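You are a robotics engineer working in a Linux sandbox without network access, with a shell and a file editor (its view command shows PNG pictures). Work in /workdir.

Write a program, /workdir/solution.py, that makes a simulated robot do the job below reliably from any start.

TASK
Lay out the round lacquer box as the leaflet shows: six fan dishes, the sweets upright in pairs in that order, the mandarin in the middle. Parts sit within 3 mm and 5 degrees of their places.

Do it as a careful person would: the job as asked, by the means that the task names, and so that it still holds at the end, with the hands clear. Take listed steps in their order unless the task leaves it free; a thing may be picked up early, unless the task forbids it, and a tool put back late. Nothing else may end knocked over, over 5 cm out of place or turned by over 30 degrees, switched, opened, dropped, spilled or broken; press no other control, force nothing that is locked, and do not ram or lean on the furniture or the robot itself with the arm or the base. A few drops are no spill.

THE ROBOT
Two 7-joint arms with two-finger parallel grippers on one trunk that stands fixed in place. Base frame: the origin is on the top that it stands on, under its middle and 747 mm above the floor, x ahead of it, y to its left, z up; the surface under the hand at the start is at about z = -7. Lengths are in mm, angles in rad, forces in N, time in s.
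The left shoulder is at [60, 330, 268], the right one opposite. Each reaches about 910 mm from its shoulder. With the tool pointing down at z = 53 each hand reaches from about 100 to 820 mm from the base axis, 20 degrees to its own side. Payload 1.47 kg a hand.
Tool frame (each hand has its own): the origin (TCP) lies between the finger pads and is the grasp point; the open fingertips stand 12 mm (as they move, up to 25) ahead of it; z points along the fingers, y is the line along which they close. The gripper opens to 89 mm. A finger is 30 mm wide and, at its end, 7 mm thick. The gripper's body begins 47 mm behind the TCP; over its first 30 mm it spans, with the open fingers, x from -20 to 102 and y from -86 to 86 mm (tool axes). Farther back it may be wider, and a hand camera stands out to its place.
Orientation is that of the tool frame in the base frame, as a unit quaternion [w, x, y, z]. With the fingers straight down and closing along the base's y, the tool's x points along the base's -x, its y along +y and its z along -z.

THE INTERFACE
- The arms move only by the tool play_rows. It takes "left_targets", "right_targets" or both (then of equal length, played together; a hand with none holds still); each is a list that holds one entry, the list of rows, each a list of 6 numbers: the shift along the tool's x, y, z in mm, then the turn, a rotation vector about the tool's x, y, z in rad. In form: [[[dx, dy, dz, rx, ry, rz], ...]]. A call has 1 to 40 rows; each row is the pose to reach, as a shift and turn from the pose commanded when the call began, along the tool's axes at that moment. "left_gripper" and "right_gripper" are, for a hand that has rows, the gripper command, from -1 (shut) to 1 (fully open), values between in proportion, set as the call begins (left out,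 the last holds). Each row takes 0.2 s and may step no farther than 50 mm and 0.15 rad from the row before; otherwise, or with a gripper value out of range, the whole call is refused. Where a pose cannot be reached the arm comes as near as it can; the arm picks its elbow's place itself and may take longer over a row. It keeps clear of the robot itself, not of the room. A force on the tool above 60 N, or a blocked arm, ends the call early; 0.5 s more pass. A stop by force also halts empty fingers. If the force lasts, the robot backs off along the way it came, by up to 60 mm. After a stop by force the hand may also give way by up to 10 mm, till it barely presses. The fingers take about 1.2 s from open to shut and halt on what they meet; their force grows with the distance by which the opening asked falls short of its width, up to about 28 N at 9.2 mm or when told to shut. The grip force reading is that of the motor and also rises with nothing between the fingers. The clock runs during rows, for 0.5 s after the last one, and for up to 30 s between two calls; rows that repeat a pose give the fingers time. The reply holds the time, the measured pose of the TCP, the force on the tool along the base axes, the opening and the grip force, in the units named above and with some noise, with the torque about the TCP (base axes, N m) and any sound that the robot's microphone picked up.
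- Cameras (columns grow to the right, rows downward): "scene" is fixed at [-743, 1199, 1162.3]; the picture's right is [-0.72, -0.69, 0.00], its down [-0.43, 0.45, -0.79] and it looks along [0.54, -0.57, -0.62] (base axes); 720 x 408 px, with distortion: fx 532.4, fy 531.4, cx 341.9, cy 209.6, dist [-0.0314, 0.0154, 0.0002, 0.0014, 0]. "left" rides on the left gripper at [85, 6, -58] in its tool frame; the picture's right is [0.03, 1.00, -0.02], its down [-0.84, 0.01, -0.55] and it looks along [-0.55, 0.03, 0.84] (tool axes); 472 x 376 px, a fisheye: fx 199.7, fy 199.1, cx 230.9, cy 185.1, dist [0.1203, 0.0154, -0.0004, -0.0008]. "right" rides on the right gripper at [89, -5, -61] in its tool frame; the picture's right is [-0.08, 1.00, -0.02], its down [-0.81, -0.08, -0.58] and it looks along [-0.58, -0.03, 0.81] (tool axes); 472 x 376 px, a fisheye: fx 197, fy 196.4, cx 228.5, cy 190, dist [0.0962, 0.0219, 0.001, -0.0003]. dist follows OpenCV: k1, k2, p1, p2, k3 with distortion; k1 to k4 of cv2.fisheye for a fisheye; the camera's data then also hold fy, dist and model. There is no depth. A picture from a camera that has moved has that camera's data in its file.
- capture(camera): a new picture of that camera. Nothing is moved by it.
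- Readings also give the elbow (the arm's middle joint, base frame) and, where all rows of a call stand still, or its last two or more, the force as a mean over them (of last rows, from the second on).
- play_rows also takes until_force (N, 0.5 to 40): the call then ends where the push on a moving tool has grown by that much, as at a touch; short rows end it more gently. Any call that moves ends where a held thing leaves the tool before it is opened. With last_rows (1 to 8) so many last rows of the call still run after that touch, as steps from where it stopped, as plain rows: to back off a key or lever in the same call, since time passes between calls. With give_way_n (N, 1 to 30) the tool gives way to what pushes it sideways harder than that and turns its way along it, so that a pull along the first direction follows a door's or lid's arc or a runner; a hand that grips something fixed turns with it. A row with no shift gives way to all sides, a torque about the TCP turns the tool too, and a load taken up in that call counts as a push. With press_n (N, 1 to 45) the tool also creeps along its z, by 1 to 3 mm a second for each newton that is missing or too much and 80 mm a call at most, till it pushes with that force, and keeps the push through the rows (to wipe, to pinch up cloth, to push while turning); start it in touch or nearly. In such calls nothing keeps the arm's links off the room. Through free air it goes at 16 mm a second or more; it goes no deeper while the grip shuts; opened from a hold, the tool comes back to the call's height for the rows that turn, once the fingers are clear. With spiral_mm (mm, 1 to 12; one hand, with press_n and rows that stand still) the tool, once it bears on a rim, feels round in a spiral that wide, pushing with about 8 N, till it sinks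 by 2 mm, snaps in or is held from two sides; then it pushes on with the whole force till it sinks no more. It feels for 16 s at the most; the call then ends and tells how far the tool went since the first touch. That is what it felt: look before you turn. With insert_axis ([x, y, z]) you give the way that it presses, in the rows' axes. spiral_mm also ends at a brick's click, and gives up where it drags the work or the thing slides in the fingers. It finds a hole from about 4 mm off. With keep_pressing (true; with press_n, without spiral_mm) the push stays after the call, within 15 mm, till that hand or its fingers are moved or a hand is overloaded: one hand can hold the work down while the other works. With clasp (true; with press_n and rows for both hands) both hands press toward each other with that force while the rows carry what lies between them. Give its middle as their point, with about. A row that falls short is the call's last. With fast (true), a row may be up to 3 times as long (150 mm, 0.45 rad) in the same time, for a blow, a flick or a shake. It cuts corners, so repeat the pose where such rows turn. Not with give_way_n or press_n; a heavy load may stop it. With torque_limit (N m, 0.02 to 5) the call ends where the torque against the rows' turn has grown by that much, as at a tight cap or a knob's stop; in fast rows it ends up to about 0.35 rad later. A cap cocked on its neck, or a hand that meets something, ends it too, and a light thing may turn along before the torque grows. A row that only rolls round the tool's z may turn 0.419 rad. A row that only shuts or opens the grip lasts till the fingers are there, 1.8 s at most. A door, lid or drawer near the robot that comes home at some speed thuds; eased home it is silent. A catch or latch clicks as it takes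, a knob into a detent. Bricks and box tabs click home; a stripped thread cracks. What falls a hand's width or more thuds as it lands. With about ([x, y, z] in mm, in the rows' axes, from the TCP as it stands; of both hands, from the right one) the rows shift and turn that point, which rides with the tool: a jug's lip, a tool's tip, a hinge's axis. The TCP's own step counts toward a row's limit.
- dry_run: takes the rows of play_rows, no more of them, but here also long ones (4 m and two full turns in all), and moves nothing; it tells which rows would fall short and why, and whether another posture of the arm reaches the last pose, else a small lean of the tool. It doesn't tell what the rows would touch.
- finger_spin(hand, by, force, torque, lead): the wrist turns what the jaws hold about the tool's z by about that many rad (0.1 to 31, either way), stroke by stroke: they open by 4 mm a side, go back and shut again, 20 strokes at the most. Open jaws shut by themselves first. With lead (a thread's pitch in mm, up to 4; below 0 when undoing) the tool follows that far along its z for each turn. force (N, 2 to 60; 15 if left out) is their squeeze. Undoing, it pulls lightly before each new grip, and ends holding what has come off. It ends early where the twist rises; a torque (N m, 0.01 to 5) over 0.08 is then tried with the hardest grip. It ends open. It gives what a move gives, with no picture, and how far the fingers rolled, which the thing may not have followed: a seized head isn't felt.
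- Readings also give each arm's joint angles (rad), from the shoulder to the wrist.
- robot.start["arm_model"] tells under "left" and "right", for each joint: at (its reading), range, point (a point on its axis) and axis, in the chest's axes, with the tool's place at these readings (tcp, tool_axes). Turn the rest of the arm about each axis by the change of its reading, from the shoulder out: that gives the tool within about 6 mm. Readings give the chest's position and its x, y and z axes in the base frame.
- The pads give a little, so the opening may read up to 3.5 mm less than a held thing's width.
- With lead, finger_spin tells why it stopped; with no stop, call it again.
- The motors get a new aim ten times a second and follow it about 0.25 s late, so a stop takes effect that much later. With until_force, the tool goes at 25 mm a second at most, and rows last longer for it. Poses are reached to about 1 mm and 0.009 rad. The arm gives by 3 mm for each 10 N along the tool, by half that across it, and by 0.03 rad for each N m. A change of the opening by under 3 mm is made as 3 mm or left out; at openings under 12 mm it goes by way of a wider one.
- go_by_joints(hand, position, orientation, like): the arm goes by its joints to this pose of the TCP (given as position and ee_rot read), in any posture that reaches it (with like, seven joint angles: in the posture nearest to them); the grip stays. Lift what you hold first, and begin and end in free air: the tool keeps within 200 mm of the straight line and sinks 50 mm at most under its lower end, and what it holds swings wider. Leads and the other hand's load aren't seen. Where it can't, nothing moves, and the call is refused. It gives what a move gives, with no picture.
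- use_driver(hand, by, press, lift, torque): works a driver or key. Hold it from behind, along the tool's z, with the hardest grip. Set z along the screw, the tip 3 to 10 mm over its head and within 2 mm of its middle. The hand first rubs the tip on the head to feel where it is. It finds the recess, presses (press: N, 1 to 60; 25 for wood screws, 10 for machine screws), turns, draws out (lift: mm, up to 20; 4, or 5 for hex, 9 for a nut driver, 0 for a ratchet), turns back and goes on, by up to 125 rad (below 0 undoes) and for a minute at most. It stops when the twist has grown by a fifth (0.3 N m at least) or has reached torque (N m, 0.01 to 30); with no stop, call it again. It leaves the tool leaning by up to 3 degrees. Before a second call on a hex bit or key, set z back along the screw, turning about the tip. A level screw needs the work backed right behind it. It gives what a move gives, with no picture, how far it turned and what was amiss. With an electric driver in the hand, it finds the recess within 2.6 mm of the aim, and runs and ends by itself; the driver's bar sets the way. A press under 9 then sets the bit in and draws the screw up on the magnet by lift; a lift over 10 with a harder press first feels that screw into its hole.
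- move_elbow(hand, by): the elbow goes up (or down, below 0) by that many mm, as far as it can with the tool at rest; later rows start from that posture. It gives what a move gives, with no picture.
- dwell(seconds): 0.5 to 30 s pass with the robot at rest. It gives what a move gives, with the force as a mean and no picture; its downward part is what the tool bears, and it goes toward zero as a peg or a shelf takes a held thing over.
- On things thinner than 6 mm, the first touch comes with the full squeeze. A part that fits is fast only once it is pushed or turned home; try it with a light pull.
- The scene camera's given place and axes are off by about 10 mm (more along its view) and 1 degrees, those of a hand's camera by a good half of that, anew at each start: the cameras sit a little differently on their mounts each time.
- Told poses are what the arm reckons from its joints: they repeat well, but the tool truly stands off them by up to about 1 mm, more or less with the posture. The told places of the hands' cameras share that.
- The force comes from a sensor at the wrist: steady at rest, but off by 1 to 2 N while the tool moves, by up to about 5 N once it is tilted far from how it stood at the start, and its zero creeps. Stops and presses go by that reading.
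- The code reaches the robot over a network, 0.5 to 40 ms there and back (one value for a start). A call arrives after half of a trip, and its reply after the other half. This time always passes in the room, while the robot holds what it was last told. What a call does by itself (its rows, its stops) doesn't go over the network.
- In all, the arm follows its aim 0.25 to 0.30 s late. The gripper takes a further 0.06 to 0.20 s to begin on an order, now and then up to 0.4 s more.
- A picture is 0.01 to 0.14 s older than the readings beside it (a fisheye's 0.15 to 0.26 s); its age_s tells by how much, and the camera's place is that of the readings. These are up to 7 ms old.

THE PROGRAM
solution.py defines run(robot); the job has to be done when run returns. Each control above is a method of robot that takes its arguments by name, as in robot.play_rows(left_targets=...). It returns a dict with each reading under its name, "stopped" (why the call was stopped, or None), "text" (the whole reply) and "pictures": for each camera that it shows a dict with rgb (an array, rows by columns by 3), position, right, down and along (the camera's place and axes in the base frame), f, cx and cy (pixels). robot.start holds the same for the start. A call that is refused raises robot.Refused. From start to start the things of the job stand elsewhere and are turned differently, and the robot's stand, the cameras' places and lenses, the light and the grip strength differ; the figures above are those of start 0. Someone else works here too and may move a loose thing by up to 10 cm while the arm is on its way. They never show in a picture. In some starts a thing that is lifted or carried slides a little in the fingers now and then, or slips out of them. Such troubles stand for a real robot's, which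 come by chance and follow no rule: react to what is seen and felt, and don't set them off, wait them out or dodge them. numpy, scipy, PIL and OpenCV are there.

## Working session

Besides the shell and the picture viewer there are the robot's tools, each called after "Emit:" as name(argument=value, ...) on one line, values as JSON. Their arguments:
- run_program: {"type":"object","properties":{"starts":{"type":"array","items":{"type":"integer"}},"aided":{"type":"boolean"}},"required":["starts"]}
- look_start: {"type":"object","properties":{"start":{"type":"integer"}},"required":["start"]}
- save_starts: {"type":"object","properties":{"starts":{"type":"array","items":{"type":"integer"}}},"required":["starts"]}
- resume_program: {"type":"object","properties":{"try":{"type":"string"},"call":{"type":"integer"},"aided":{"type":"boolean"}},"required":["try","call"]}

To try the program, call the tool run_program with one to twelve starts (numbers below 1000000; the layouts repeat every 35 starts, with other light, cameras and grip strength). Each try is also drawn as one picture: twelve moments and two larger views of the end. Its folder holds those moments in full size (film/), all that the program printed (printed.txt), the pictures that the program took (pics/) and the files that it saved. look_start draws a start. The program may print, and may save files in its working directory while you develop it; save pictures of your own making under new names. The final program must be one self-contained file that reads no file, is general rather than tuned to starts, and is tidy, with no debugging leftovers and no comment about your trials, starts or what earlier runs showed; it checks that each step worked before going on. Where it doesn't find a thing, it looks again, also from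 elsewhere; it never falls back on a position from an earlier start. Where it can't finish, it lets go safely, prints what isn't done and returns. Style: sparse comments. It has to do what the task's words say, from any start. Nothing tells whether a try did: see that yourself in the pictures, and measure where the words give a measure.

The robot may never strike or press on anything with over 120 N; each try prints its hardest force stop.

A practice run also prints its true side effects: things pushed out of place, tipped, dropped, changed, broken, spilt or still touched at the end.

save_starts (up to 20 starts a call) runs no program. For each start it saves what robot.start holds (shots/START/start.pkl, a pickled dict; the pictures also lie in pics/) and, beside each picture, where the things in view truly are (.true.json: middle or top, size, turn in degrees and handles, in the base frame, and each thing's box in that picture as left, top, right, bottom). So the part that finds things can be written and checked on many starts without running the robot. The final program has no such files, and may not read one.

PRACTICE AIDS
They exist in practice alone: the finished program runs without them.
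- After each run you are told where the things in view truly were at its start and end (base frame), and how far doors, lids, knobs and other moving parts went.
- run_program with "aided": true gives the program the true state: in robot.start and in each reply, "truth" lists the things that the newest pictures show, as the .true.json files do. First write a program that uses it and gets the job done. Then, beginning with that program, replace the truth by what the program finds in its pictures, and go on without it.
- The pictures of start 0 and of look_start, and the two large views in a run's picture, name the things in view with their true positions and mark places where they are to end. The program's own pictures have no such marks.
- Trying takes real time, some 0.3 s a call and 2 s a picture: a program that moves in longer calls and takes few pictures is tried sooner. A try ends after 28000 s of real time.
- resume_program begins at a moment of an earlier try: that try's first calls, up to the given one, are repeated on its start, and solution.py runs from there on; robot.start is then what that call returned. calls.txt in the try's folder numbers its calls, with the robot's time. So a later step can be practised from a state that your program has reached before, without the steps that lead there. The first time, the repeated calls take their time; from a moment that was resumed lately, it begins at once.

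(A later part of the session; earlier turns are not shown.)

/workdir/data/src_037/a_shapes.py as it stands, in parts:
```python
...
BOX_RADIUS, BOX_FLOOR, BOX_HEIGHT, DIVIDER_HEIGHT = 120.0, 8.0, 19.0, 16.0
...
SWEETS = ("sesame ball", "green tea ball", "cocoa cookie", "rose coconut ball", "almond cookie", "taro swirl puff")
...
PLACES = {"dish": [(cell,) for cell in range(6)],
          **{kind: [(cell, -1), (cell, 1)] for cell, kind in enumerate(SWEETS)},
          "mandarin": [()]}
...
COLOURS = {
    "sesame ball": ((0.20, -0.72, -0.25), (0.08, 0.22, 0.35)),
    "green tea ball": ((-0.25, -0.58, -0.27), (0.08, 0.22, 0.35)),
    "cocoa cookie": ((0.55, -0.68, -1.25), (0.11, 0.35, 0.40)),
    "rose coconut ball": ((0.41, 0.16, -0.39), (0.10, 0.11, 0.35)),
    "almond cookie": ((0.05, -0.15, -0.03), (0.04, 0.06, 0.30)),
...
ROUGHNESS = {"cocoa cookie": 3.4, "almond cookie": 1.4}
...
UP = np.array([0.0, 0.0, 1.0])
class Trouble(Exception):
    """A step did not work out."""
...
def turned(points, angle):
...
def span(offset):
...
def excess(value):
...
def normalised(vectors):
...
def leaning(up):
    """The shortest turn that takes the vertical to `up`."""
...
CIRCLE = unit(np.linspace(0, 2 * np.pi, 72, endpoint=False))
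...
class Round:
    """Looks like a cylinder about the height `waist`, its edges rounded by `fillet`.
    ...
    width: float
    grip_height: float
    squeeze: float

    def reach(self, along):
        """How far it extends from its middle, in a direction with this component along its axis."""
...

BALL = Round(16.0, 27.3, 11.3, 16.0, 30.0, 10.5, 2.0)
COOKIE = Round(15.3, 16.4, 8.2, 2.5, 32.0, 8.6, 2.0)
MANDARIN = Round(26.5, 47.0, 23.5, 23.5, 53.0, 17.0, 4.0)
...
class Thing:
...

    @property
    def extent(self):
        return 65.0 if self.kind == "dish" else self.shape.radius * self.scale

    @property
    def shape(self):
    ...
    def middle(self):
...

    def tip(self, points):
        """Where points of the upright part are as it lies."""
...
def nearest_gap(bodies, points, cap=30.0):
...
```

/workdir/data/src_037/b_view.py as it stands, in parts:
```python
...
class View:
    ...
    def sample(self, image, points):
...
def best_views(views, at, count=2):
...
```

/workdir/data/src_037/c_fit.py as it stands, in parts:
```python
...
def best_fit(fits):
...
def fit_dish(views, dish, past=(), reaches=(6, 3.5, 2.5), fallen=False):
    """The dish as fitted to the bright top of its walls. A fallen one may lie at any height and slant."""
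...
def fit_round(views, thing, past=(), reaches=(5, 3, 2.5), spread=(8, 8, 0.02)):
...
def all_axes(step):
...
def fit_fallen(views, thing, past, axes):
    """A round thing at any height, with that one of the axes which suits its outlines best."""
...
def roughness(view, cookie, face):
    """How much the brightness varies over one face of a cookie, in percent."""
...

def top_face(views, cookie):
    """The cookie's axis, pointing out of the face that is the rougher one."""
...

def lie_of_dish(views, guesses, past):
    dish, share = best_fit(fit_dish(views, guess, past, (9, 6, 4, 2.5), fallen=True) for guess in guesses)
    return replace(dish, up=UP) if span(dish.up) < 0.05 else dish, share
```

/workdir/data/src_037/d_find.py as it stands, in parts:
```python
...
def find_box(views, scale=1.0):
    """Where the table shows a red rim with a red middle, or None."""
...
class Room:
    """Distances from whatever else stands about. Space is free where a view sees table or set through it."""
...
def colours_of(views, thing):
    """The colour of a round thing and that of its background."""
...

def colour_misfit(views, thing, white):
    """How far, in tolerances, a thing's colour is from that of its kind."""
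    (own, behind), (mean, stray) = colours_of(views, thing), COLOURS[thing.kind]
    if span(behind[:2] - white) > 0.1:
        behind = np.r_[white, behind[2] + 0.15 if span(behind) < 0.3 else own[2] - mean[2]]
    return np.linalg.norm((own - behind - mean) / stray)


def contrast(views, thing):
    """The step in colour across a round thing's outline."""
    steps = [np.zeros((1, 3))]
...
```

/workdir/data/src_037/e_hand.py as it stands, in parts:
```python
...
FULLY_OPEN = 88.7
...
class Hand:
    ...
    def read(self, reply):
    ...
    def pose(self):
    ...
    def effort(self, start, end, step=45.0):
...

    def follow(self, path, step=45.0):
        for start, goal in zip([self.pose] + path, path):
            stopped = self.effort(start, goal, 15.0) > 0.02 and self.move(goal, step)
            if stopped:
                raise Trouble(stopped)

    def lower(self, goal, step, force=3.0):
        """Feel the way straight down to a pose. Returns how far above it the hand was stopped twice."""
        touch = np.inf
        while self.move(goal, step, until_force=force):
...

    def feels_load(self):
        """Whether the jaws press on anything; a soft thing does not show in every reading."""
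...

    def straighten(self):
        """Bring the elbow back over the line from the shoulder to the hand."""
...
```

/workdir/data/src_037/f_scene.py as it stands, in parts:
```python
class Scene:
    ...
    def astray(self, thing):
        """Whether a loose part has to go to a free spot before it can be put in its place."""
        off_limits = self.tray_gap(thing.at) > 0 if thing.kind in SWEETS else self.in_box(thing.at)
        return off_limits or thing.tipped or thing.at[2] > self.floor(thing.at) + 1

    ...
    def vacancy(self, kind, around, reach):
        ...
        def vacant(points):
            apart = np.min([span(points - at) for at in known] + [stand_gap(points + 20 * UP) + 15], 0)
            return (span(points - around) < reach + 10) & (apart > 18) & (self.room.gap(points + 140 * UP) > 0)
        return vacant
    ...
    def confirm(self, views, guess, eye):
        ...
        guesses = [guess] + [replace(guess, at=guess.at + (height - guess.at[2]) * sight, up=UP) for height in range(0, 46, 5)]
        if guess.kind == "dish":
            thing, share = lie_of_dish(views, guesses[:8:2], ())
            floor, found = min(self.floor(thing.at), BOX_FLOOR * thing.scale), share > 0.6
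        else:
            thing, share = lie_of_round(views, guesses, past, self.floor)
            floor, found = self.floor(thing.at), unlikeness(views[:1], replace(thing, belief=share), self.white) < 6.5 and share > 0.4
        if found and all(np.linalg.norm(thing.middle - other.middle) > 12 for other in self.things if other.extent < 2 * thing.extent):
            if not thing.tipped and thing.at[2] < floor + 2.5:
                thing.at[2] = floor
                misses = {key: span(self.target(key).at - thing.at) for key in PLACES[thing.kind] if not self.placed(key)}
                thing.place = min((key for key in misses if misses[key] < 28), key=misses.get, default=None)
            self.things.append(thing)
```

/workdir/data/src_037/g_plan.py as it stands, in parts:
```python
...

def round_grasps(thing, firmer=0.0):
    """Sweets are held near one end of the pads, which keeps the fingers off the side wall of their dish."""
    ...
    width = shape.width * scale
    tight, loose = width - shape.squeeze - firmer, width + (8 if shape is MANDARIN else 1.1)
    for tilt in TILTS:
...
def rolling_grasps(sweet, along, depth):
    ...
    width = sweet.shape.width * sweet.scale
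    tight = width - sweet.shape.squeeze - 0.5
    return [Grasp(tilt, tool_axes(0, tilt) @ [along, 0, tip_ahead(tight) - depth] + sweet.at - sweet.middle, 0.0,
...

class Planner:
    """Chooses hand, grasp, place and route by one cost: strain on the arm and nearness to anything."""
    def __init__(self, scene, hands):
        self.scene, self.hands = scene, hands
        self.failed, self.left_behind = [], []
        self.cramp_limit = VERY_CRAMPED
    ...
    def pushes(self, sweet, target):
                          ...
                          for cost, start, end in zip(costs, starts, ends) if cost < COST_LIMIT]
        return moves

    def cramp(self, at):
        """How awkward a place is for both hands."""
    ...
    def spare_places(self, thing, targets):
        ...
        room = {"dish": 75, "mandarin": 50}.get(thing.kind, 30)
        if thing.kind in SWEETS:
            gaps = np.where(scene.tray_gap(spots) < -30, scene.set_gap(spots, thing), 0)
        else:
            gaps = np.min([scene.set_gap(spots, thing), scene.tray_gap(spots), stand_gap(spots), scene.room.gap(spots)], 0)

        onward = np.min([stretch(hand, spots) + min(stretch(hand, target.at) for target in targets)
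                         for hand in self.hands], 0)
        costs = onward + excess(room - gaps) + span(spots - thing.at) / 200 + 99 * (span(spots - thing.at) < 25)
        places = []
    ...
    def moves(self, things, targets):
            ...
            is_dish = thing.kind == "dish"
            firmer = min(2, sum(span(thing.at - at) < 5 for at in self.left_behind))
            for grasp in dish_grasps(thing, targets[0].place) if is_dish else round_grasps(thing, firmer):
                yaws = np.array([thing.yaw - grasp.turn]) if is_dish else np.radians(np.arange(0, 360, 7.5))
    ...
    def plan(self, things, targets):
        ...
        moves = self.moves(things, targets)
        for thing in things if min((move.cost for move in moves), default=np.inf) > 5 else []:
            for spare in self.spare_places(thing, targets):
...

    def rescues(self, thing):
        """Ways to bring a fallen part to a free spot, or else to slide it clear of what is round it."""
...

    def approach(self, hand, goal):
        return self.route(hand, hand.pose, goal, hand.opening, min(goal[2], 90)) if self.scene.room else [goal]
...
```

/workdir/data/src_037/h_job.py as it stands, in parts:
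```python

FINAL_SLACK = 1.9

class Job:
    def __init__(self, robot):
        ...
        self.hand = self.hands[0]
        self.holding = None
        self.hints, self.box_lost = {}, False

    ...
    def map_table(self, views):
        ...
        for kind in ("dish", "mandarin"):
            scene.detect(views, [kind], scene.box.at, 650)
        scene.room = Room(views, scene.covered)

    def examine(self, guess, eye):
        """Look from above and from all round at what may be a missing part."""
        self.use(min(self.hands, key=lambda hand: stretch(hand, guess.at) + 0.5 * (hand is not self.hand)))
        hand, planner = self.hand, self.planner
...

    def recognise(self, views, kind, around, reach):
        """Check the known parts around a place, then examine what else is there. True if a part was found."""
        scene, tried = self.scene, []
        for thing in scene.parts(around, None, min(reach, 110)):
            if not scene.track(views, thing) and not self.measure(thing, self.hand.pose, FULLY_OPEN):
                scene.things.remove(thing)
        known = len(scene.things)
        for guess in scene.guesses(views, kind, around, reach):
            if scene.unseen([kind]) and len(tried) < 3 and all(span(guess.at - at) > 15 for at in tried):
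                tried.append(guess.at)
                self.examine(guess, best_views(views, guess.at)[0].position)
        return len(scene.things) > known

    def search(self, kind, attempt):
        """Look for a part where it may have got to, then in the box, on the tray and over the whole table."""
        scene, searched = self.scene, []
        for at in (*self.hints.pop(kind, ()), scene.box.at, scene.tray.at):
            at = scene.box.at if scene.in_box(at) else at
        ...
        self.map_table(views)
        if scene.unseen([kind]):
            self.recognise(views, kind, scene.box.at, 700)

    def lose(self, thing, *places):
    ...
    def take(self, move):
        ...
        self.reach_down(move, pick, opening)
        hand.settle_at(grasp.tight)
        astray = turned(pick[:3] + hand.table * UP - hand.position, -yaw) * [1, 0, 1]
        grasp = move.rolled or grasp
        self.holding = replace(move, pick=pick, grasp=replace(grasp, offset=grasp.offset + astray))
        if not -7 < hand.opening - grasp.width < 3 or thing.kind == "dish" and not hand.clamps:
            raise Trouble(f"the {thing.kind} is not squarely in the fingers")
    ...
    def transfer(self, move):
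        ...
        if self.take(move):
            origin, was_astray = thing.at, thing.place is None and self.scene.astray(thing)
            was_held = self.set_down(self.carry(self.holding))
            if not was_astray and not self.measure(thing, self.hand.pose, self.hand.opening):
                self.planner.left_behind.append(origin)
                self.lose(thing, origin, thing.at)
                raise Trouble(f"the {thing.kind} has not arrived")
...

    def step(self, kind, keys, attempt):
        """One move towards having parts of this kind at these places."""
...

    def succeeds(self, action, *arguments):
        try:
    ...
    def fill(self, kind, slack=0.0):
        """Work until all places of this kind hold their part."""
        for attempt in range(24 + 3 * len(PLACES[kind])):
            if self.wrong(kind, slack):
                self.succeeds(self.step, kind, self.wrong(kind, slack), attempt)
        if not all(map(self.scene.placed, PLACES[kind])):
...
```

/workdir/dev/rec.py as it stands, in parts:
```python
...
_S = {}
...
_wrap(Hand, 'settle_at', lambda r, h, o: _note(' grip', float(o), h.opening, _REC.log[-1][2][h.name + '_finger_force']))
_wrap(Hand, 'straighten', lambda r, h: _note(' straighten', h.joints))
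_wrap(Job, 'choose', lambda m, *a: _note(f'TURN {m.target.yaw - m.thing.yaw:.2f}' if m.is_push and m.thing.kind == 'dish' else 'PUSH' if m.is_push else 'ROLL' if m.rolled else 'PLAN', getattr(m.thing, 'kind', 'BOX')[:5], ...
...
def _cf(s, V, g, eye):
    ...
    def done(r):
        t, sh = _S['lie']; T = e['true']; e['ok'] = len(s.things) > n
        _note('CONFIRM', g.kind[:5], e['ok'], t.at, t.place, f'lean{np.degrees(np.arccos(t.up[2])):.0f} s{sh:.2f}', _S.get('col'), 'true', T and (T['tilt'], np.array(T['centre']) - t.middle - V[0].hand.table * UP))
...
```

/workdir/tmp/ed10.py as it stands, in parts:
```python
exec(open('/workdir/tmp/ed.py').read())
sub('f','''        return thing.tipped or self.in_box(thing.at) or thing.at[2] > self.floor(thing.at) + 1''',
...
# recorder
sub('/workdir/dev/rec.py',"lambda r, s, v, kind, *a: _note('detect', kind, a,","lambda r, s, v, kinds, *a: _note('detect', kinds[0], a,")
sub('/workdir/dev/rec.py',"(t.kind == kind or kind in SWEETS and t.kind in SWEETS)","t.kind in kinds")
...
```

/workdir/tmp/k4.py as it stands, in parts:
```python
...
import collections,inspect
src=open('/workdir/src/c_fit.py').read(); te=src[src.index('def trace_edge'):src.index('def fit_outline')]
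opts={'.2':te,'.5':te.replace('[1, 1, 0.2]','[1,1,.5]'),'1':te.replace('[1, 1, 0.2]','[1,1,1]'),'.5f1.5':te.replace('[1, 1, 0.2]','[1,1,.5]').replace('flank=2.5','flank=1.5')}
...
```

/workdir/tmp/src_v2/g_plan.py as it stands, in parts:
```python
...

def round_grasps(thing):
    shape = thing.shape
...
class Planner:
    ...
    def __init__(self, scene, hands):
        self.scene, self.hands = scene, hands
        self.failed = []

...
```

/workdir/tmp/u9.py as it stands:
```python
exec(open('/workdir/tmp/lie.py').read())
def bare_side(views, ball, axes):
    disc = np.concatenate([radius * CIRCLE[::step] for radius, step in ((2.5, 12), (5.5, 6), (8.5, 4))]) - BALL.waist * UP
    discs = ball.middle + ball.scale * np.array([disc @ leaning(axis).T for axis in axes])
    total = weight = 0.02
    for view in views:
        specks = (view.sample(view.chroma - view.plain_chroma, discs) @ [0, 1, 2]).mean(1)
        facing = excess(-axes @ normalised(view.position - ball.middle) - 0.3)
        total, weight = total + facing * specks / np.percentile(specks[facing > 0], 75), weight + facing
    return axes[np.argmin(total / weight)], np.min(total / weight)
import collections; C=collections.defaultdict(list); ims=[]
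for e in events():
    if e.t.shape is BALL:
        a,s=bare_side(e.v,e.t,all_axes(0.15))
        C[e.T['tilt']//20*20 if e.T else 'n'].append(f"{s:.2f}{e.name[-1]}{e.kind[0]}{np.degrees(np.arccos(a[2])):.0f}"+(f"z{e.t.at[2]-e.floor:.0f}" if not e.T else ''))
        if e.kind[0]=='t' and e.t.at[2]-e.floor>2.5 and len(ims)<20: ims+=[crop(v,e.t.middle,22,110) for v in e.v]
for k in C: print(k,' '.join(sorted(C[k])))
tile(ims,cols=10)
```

```bash
cd /workdir && cat tmp/ed.py && cat > tmp/m1.py <<'E'
exec(open('/workdir/tmp/ed.py').read())
# shapes
sub('a','''    grip_height: float
    squeeze: float
''','''    grip_height: float
    squeeze: float
''')
sub('a','BALL = Round(16.0, 27.3, 11.3, 16.0, 30.0, 10.5, 2.0)','BALL = Round(16.0, 27.3, 11.3, 16.0, 30.0, 10.5, 1.6)')
sub('a','COOKIE = Round(15.3, 16.4, 8.2, 2.5, 32.0, 8.6, 2.0)','COOKIE = Round(15.3, 16.4, 8.2, 2.5, 32.0, 8.6, 1.6)')
sub('a','''    def tip(self, points):''','''    @property
    def lowest(self):
        return self.at[2] if self.kind == "dish" else self.middle[2] - self.scale * self.shape.reach(-self.up[2])

    def tip(self, points):''')
# fit
s=open('/workdir/src/c_fit.py').read(); a=s.index('def top_face'); b=s.index('def lie_of_dish')
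s=s[:a]+'''def bare_side(views, ball, axes):
    """The axis for which a ball's flat underside is the least speckled, and its share of the usual specks."""
    disc = np.concatenate([radius * CIRCLE[::step] for radius, step in ((2.5, 12), (5.5, 6), (8.5, 4))]) - BALL.waist * UP
    discs = ball.middle + ball.scale * np.array([disc @ leaning(axis).T for axis in axes])
    total = weight = 0.03
    for view in views:
        specks = (view.sample(view.chroma - view.plain_chroma, discs) @ [0, 1, 2]).mean(1) + 1e-6
        facing = excess(-axes @ normalised(view.position - ball.middle) - 0.3)
        total, weight = total + facing * specks / np.percentile(specks[facing > 0], 75), weight + facing
    return axes[np.argmin(total / weight)], np.min(total / weight)


def lie_of_ball(views, ball, past, rise):
    """A tipped ball stands higher than an upright one, and if it is tipped far it shows its bare underside."""
    axes = all_axes(0.18)
    axis, specks = bare_side(views, ball, axes)
    if (rise if rise < 9 else 1.3) < 6 * specks - 1.3:
        axes = UP[None]
    elif specks < 0.42 and axis[2] < 0.2:
        axes = axes[axes @ axis > 0.95]
    else:
        axes = axes[np.abs(axes[:, 2]) < 0.7]
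    return fit_fallen(views, ball, past, axes)[0]


def lie_of_cookie(views, cookie, past, floor):
    """A cookie lies flat on the floor if that suits its outlines; its top is the rougher face."""
    flat, share = fit_round(views, replace(cookie, at=np.r_[cookie.at[:2], floor], up=UP), past)
    cookie = flat if share > 0.65 else cookie

    def rough(face):
        facing = [normalised(view.position - cookie.middle) @ face for view in views]
        return roughness(views[np.argmax(facing)], cookie, face) if max(facing) > 0.35 else ROUGHNESS[cookie.kind]

    return replace(cookie, up=max(cookie.up, -cookie.up, key=rough))


def lie_of_round(views, guesses, past):
    thing, share = best_fit(fit_fallen(views, guess, past, all_axes(0.6)) for guess in guesses)
    for _ in range(2):
        thing, share = fit_fallen(views, thing, past, UP[None] if thing.shape is MANDARIN else all_axes(0.22))
    return thing, share


'''+s[b:]
s=s.replace('def lie_of_dish(views, guesses, past):','def lie_of_dish(views, guesses):').replace('fit_dish(views, guess, past, (9, 6, 4, 2.5), fallen=True)','fit_dish(views, guess, reaches=(9, 6, 4, 2.5), fallen=True)')
open('/workdir/src/c_fit.py','w').write(s)
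# find
cut('d','def colour_misfit','def contrast','''def colour_misfit(views, thing, white):
    """How far, in tolerances, a thing's colour is from that of its kind; more so if another kind is much nearer."""
    (own, behind), (means, strays) = colours_of(views, thing), np.swapaxes(list(COLOURS.values()), 0, 1)
    misses = own - means - (behind if span(behind[:2] - white) <= 0.1 else np.r_[white, behind[2] + 0.15])
    misfits = np.linalg.norm(misses / strays * [1, 1, min(span(behind) / 3, span(behind[:2] - white)) <= 0.1], axis=1)
    misfit = misfits[list(COLOURS).index(thing.kind)]
    return misfit + 3 * excess(misfit - misfits.min() - 1.7)


''')
# hand
cut('e','    def follow(','    def lower(','''    def follow(self, path, step=45.0):
        for start, goal in zip([self.pose] + path, path):
            stopped = self.effort(start, goal, 15.0) > 0.02 and self.move(goal, step)
            if stopped and "left the tool" in stopped and self.opening > 15 and self.feels_load():
                stopped = self.move(goal, step)
            if stopped:
                raise Trouble(stopped)

''')
cut('e','    def feels_load(','    def straighten(','''    def loads(self):
        """Several readings of the grip force, as a soft thing does not show in every one."""
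        for _ in range(5):
            yield self.grip
            self.wait()

    def feels_load(self):
        return any(load >= 0.25 for load in self.loads())

    def pinch(self, opening, force):
        """Close on a soft thing bit by bit, as a firm or fast grip dents it. Returns the opening asked."""
        for tight in opening - 0.45 * np.arange(6):
            self.open_to(tight + 3.8)
            self.settle_at(tight)
            if np.mean(list(self.loads())) > force:
                break
        return tight

''')
# scene
sub('f','(apart > 18) & (self.room','(apart > 18) & (points[..., 0] > 70) & (self.room')
s=open('/workdir/src/f_scene.py').read(); a=s.index('        if guess.kind == "dish":\n            thing, share = lie_of_dish')
s=s[:a]+'''        if guess.kind == "dish":
            thing, share = lie_of_dish(views, guesses[:8:2])
            if share > 0.6 and all(np.linalg.norm(thing.at - other.at) > 12 for other in self.things if other.kind == "dish"):
                self.adopt(thing, min(self.floor(thing.at), BOX_FLOOR * thing.scale), 0 if thing.tipped else 2.5)
            return
        thing, share = lie_of_round(views, guesses, past)
        floor, room = self.floor(thing.at), nearest_gap(past, thing.middle[None])[0]
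        if share > 0.42 and room > 7 and thing.at[2] > floor - 3 and colour_misfit(views[:1], thing, self.white) < 4:
            if thing.shape is BALL:
                thing = lie_of_ball(views, thing, past, thing.at[2] - floor - 1.3 * self.in_box(thing.at))
            elif thing.shape is COOKIE:
                thing = lie_of_cookie(views, thing, past, floor)
            self.adopt(thing, floor, 5.0)

    def adopt(self, thing, floor, doubt):
        """Take a part into the scene: on the floor if it is within doubt of that, and in a free place if it is near one."""
        if thing.lowest < floor + doubt:
            thing.at[2] += floor - thing.lowest
            misses = {key: span(self.target(key).at - thing.at) for key in PLACES[thing.kind] if not self.placed(key)}
            thing.place = min((key for key in misses if misses[key] < 28 and not thing.tipped), key=misses.get, default=None)
        self.things.append(thing)


'''
open('/workdir/src/f_scene.py','w').write(s)
sub('f','''        return off_limits or thing.tipped or thing.at[2] > self.floor(thing.at) + 1''','''        return thing.place is None and (off_limits or thing.tipped or thing.at[2] > self.floor(thing.at) + 1)''')
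sub('f','"""Whether a loose part has to go','"""Whether a part has to go')
# plan
sub('g','def round_grasps(thing, firmer=0.0):','def round_grasps(thing):')
sub('g','width - shape.squeeze - firmer, width + (8 if shape is MANDARIN else 1.1)','width - shape.squeeze, width + (8 if shape is MANDARIN else 1.3)')
sub('g','tight = width - sweet.shape.squeeze - 0.5','tight = width - sweet.shape.squeeze')
sub('g','self.failed, self.left_behind = [], []','self.failed = []')
sub('g','''            firmer = min(2, sum(span(thing.at - at) < 5 for at in self.left_behind))
''','')
sub('g','round_grasps(thing, firmer)','round_grasps(thing)')
cut('g','    def rescues(','    def approach(','''    def removals(self, thing):
        """Ways to bring a part to a free spot, however it lies."""
        places, is_sweet = self.spare_places(thing, [self.scene.box]), thing.kind in SWEETS
        moves = self.moves([thing], places) if places and not (is_sweet and thing.tipped) else []
        return moves + (dearer(self.rolls(thing, places), 3 * bool(moves)) if places and is_sweet and cheapest(moves) > 3 else [])

    def rescues(self, thing):
        """Ways to remove a fallen part, or else to slide it clear or to remove the sweets that hem it in."""
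        scene, moves = self.scene, self.removals(thing)
        tries = sum(span(pose[:3] - thing.at) < 45 for _, pose, _ in self.failed)
        beside = [other for other in scene.parts(thing.at, thing, 45) if other.kind in SWEETS]
        if thing.kind == "dish":
            return sum((self.removals(other) for other in beside if other.at[2] > thing.at[2] - 4), []) or moves
        if thing.kind in SWEETS and cheapest(moves) + 2 * tries > 8:
            spots = thing.middle + 7 * CIRCLE
            clearer = spots[nearest_gap(scene.bodies(thing.at, thing), spots).argmax()]
            moves = dearer(moves + dearer(self.pushes(thing, replace(thing, at=clearer)), 8), 2 * tries)
            moves += dearer(sum(map(self.removals, beside), []), 11)
        return moves

''')
sub('g','''class Planner:''','''def cheapest(moves):
    return min((move.cost for move in moves), default=np.inf)


def dearer(moves, by):
    return [replace(move, cost=move.cost + by) for move in moves]


class Planner:''')
cut('g','        for thing in things if min((move.cost','        return moves\n\n    def rolls','''        for thing in things if cheapest(moves) > 5 else []:
            for spare in self.spare_places(thing, targets):
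                onward = self.moves([spare], targets)
                moves += dearer(self.moves([thing], [spare]), cheapest(onward) + 1) if onward else []
''')
E
python tmp/m1.py && ./mk && grep -n "def plan" -A12 src/g_plan.py
```

```text
def sub(f,a,b,n=1):
    f='/workdir/src/'+[x for x in __import__('os').listdir('/workdir/src') if x.startswith(f+'_')][0] if len(f)==1 else f
    s=open(f).read(); assert a in s,(f,a); open(f,'w').write(s.replace(a,b) if n==0 else s.replace(a,b,n))
def cut(f,a,b,new):
    f='/workdir/src/'+[x for x in __import__('os').listdir('/workdir/src') if x.startswith(f+'_')][0] if len(f)==1 else f
    s=open(f).read(); i=s.index(a); j=s.index(b,i+1) if b else len(s); open(f,'w').write(s[:i]+new+s[j:])
2287 solution.py
333:    def plan(self, things, targets):
334-        """Moves to a target and, where these are all awkward, to a handier spot first."""
335-        moves = self.moves(things, targets)
336-        for thing in things if cheapest(moves) > 5 else []:
337-            for spare in self.spare_places(thing, targets):
338-                onward = self.moves([spare], targets)
339-                moves += dearer(self.moves([thing], [spare]), cheapest(onward) + 1) if onward else []
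340-        return moves
341-
342-    def rolls(self, sweet, places):
343-        """Ways to set a tipped sweet down more upright, by leaning the hand that holds it."""
344-        moves, unavoidable = [], max(np.arccos(sweet.up[2]) - 1.5, 0.15)
345-        yaws = bearing(sweet.up) + np.radians(np.arange(0, 360, 15))
```

```bash
cd /workdir && cat > tmp/m2.py <<'E'
exec(open('/workdir/tmp/ed.py').read())
cut('d','    misses = own - means','    misfit = misfits[','''    if span(behind[:2] - white) > 0.1:
        behind, strays = np.r_[white, behind[2] + 0.15], strays * [1, 1, 1 if span(behind) < 0.3 else np.inf]
    misfits = np.linalg.norm((own - behind - means) / strays, axis=1)
''')
sub('h','''        self.holding = None
        self.hints''','''        self.holding, self.pinch_force = None, 0.3
        self.hints''')
sub('h','''            scene.detect(views, [kind], scene.box.at, 650)
''','''            scene.detect(views, [kind], scene.box.at, 650)
        for dish in scene.loose("dish"):
            if dish.belief < 0.8:
                scene.detect(self.inspect(dish.at, 270), ["dish"], dish.at, 30)
        scene.things = [thing for thing in scene.things if thing.kind != "dish" or thing.belief > 0.66]
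''')
cut('h','    def recognise(','    def search(','''    def recognise(self, views, kind, around, reach):
        """Check the known parts around a place, then examine what else is there. True if one of this kind was found."""
        scene, kinds = self.scene, [kind]
        for thing in scene.parts(around, None, min(reach, 110)):
            if not scene.track(views, thing) and not self.measure(thing, self.hand.pose, FULLY_OPEN):
                scene.things.remove(thing)
                kinds.append(thing.kind)
        missing = len(scene.unseen([kind]))
        for sought in dict.fromkeys(kinds):
            tried = []
            for guess in scene.guesses(views, sought, around, reach):
                if scene.unseen([sought]) and len(tried) < 3 and all(span(guess.at - at) > 15 for at in tried):
                    tried.append(guess.at)
                    self.examine(guess, best_views(views, guess.at)[0].position)
        return len(scene.unseen([kind])) < missing

''')
sub('h','''        if scene.unseen([kind]):
            self.recognise(views, kind, scene.box.at, 700)
''','''        if scene.unseen([kind]) and self.recognise(views, kind, scene.box.at, 700):
            scene.room = Room(views, scene.covered)
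''')
cut('h','        hand.settle_at(grasp.tight)\n        astray','        if not -7','''        if thing.kind in SWEETS:
            tight = hand.pinch(grasp.tight, self.pinch_force + 0.25 * bool(move.rolled))
            grasp = replace(move.rolled or grasp, tight=tight, loose=max(grasp.loose, tight + 3.1))
        else:
            hand.settle_at(grasp.tight)
        aside = turned(pick[:3] + hand.table * UP - hand.position, -yaw) * [1, 0, 1]
        self.holding = replace(move, pick=pick, grasp=replace(grasp, offset=grasp.offset + aside))
''')
sub('h','thing.at, thing.place is None and self.scene.astray(thing)','thing.at, self.scene.astray(thing)')
sub('h','''                self.planner.left_behind.append(origin)
''','''                self.pinch_force = min(self.pinch_force + 0.15, 0.9)
''')
cut('h','    def step(','    def succeeds(','''    def make(self, moves):
        """Make the best of some moves; one that fails is less likely to be chosen again."""
        move = self.choose(moves)
        try:
            (self.transfer if not move.is_push else self.turn_box if move.thing.kind == "dish" else self.push)(move)
        except self.troubles:
            self.planner.failed.append((move.hand, move.end_near(move.hand.pose), 3.0))
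            raise
        return move

    def rescue(self, thing):
        moves = self.planner.rescues(thing)
        if moves:
            move = self.make(moves)
            self.planner.failed.append((move.hand, move.pick, 1.5))
        else:
            self.lose(thing, thing.at)

    def advance(self, kind, keys, attempt):
        """One move towards having parts of this kind at these places."""
        scene, planner = self.scene, self.planner
        askew = next((scene.placed(key) for key in keys if scene.placed(key)), None)
        if not askew and not scene.loose(kind):
            return self.search(kind, attempt)
        keys = [askew.place] if askew else [key for key in keys if planner.cramp(scene.target(key).at) < planner.cramp_limit] or keys
        turn, targets = self.needed_turn(kind, keys), [scene.target(key) for key in keys]
        moves = turn and (planner.box_turns(turn) or planner.box_turns(turn / 2))
        if askew and not moves:
            askew.corrections += 1
            moves = kind in SWEETS and planner.pushes(askew, targets[0])
            if not moves and kind in SWEETS and self.miss(askew.place) < 2.7:
                return self.measure(askew, self.hand.pose, self.hand.opening)
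        return self.make(moves or planner.plan([askew] if askew else scene.loose(kind), targets))

    def step(self, kind, slack, attempt):
        """See to whatever has been lost, has fallen or has been knocked aside, or else go on with this kind."""
        scene, kinds = self.scene, list(PLACES)
        self.hints = {lost: places for lost, places in self.hints.items() if scene.unseen([lost])}
        strays = [thing for thing in scene.things if scene.astray(thing)]
        knocked = [earlier for earlier in kinds[:kinds.index(kind)] if self.wrong(earlier, KNOCKED)]
        if self.box_lost:
            self.find_box(attempt)
        elif self.hints:
            self.search(next(iter(self.hints)), attempt)
        elif strays:
            self.rescue(max(strays, key=lambda thing: thing.at[2]))
        elif knocked:
            self.advance(knocked[0], self.wrong(knocked[0], KNOCKED), attempt)
        else:
            self.advance(kind, self.wrong(kind, slack), attempt)

''')
sub('h','''        for attempt in range(24 + 3 * len(PLACES[kind])):
            if self.wrong(kind, slack):
                self.succeeds(self.step, kind, self.wrong(kind, slack), attempt)''','''        for attempt in range(30 + 3 * len(PLACES[kind])):
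            if self.wrong(kind, slack):
                self.succeeds(self.step, kind, slack, attempt)''')
sub('h','FINAL_SLACK = 1.9','FINAL_SLACK, KNOCKED = 1.9, 6.0')
sub('/workdir/dev/rec.py',"t, sh = _S['lie']; T = e['true']; e['ok'] = len(s.things) > n","t, sh = _S['lie']; T = e['true']; e['ok'] = len(s.things) > n; t = s.things[-1] if e['ok'] else t")
sub('/workdir/dev/rec.py',"_wrap(Hand, 'straighten'","_wrap(Hand, 'pinch', lambda r, h, o, f: _note(' PINCH', float(o - r), [x[2][h.name + '_finger_force'] for x in _REC.log[-6:]]))\n_wrap(globals(), 'bare_side', lambda r, *a: _note(' bare', r[0], float(r[1])))\n_wrap(Hand, 'straighten'")
E
python tmp/m2.py && ./mk && cat > tmp/u14.py <<'E'
exec(open('/workdir/tmp/lie.py').read())
import collections; C=collections.defaultdict(list)
for e in events():
    S=e.S; n=len(S.things); S.confirm(e.v,e.was,e.eye)
    if len(S.things)==n: print('rejected',e.name,e.T and e.T['tilt'],e.sh,e.gap); continue
    t=S.things[-1]; C[('c' if t.shape is COOKIE else 'b'),(e.T['tilt']+5)//20*20 if e.T else -1].append(f"{np.degrees(np.arccos(t.up[2])):.0f}"+('P' if t.place else '')+('^' if t.lowest>e.floor+1 else ''))
for k in sorted(C): print(k,' '.join(C[k]))
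E
python tmp/u14.py
```

```text
2318 solution.py
rejected 8p696 coc B 0 0.6363999508521722 4.92492032992122
('b', -1) 127 0P 0P 85 0 85 74 106 0 0 74 0 0 0 0^ 85 0 0
('b', 0) 0 0 0 0 0 0 0 0 0 0P 0^ 0 0 0 0P 0P 0 0 0 0 0 0 0 0 0 0 0 0 0P 0P 0P 0P
('b', 20) 0^
('b', 40) 64 0^ 64 53 0^ 0^
('b', 60) 64
('b', 80) 74 85 106 85 85 74 74 106 85 85 85 85 96 85 85 96 85 106 96
('b', 120) 138 0 117
('b', 140) 148 148 148
('b', 180) 159 169
('c', -1) 180 90 0
('c', 0) 0 0 0 0 0 0 0P 0P
('c', 80) 90 90 90 90 90 90 77 90 90 90 90 90 90 90 77 90 90 90 90
('c', 180) 180 180 180 180 26 180 180 26 180 180 180 180 180
```

```bash
cd /workdir && ls && wc -l src/*.py && cat mk && ls runs 2>/dev/null | tail -5
```

```text
data
dev
mk
nt
pics
runs
sb
shots
solution.py
src
start0
tmp
   294 src/a_shapes.py
    88 src/b_view.py
   257 src/c_fit.py
   266 src/d_find.py
   202 src/e_hand.py
   170 src/f_scene.py
   386 src/g_plan.py
   530 src/h_job.py
  2193 total
#!/bin/bash
cd /workdir; if [ "$1" = final ]; then cat src/*.py > solution.py; else cat src/*.py dev/rec.py $1 > solution.py; fi; python -c "import solution" && wc -l solution.py
037_start8
038_start13
038_start14
038_start27
038_start8
```

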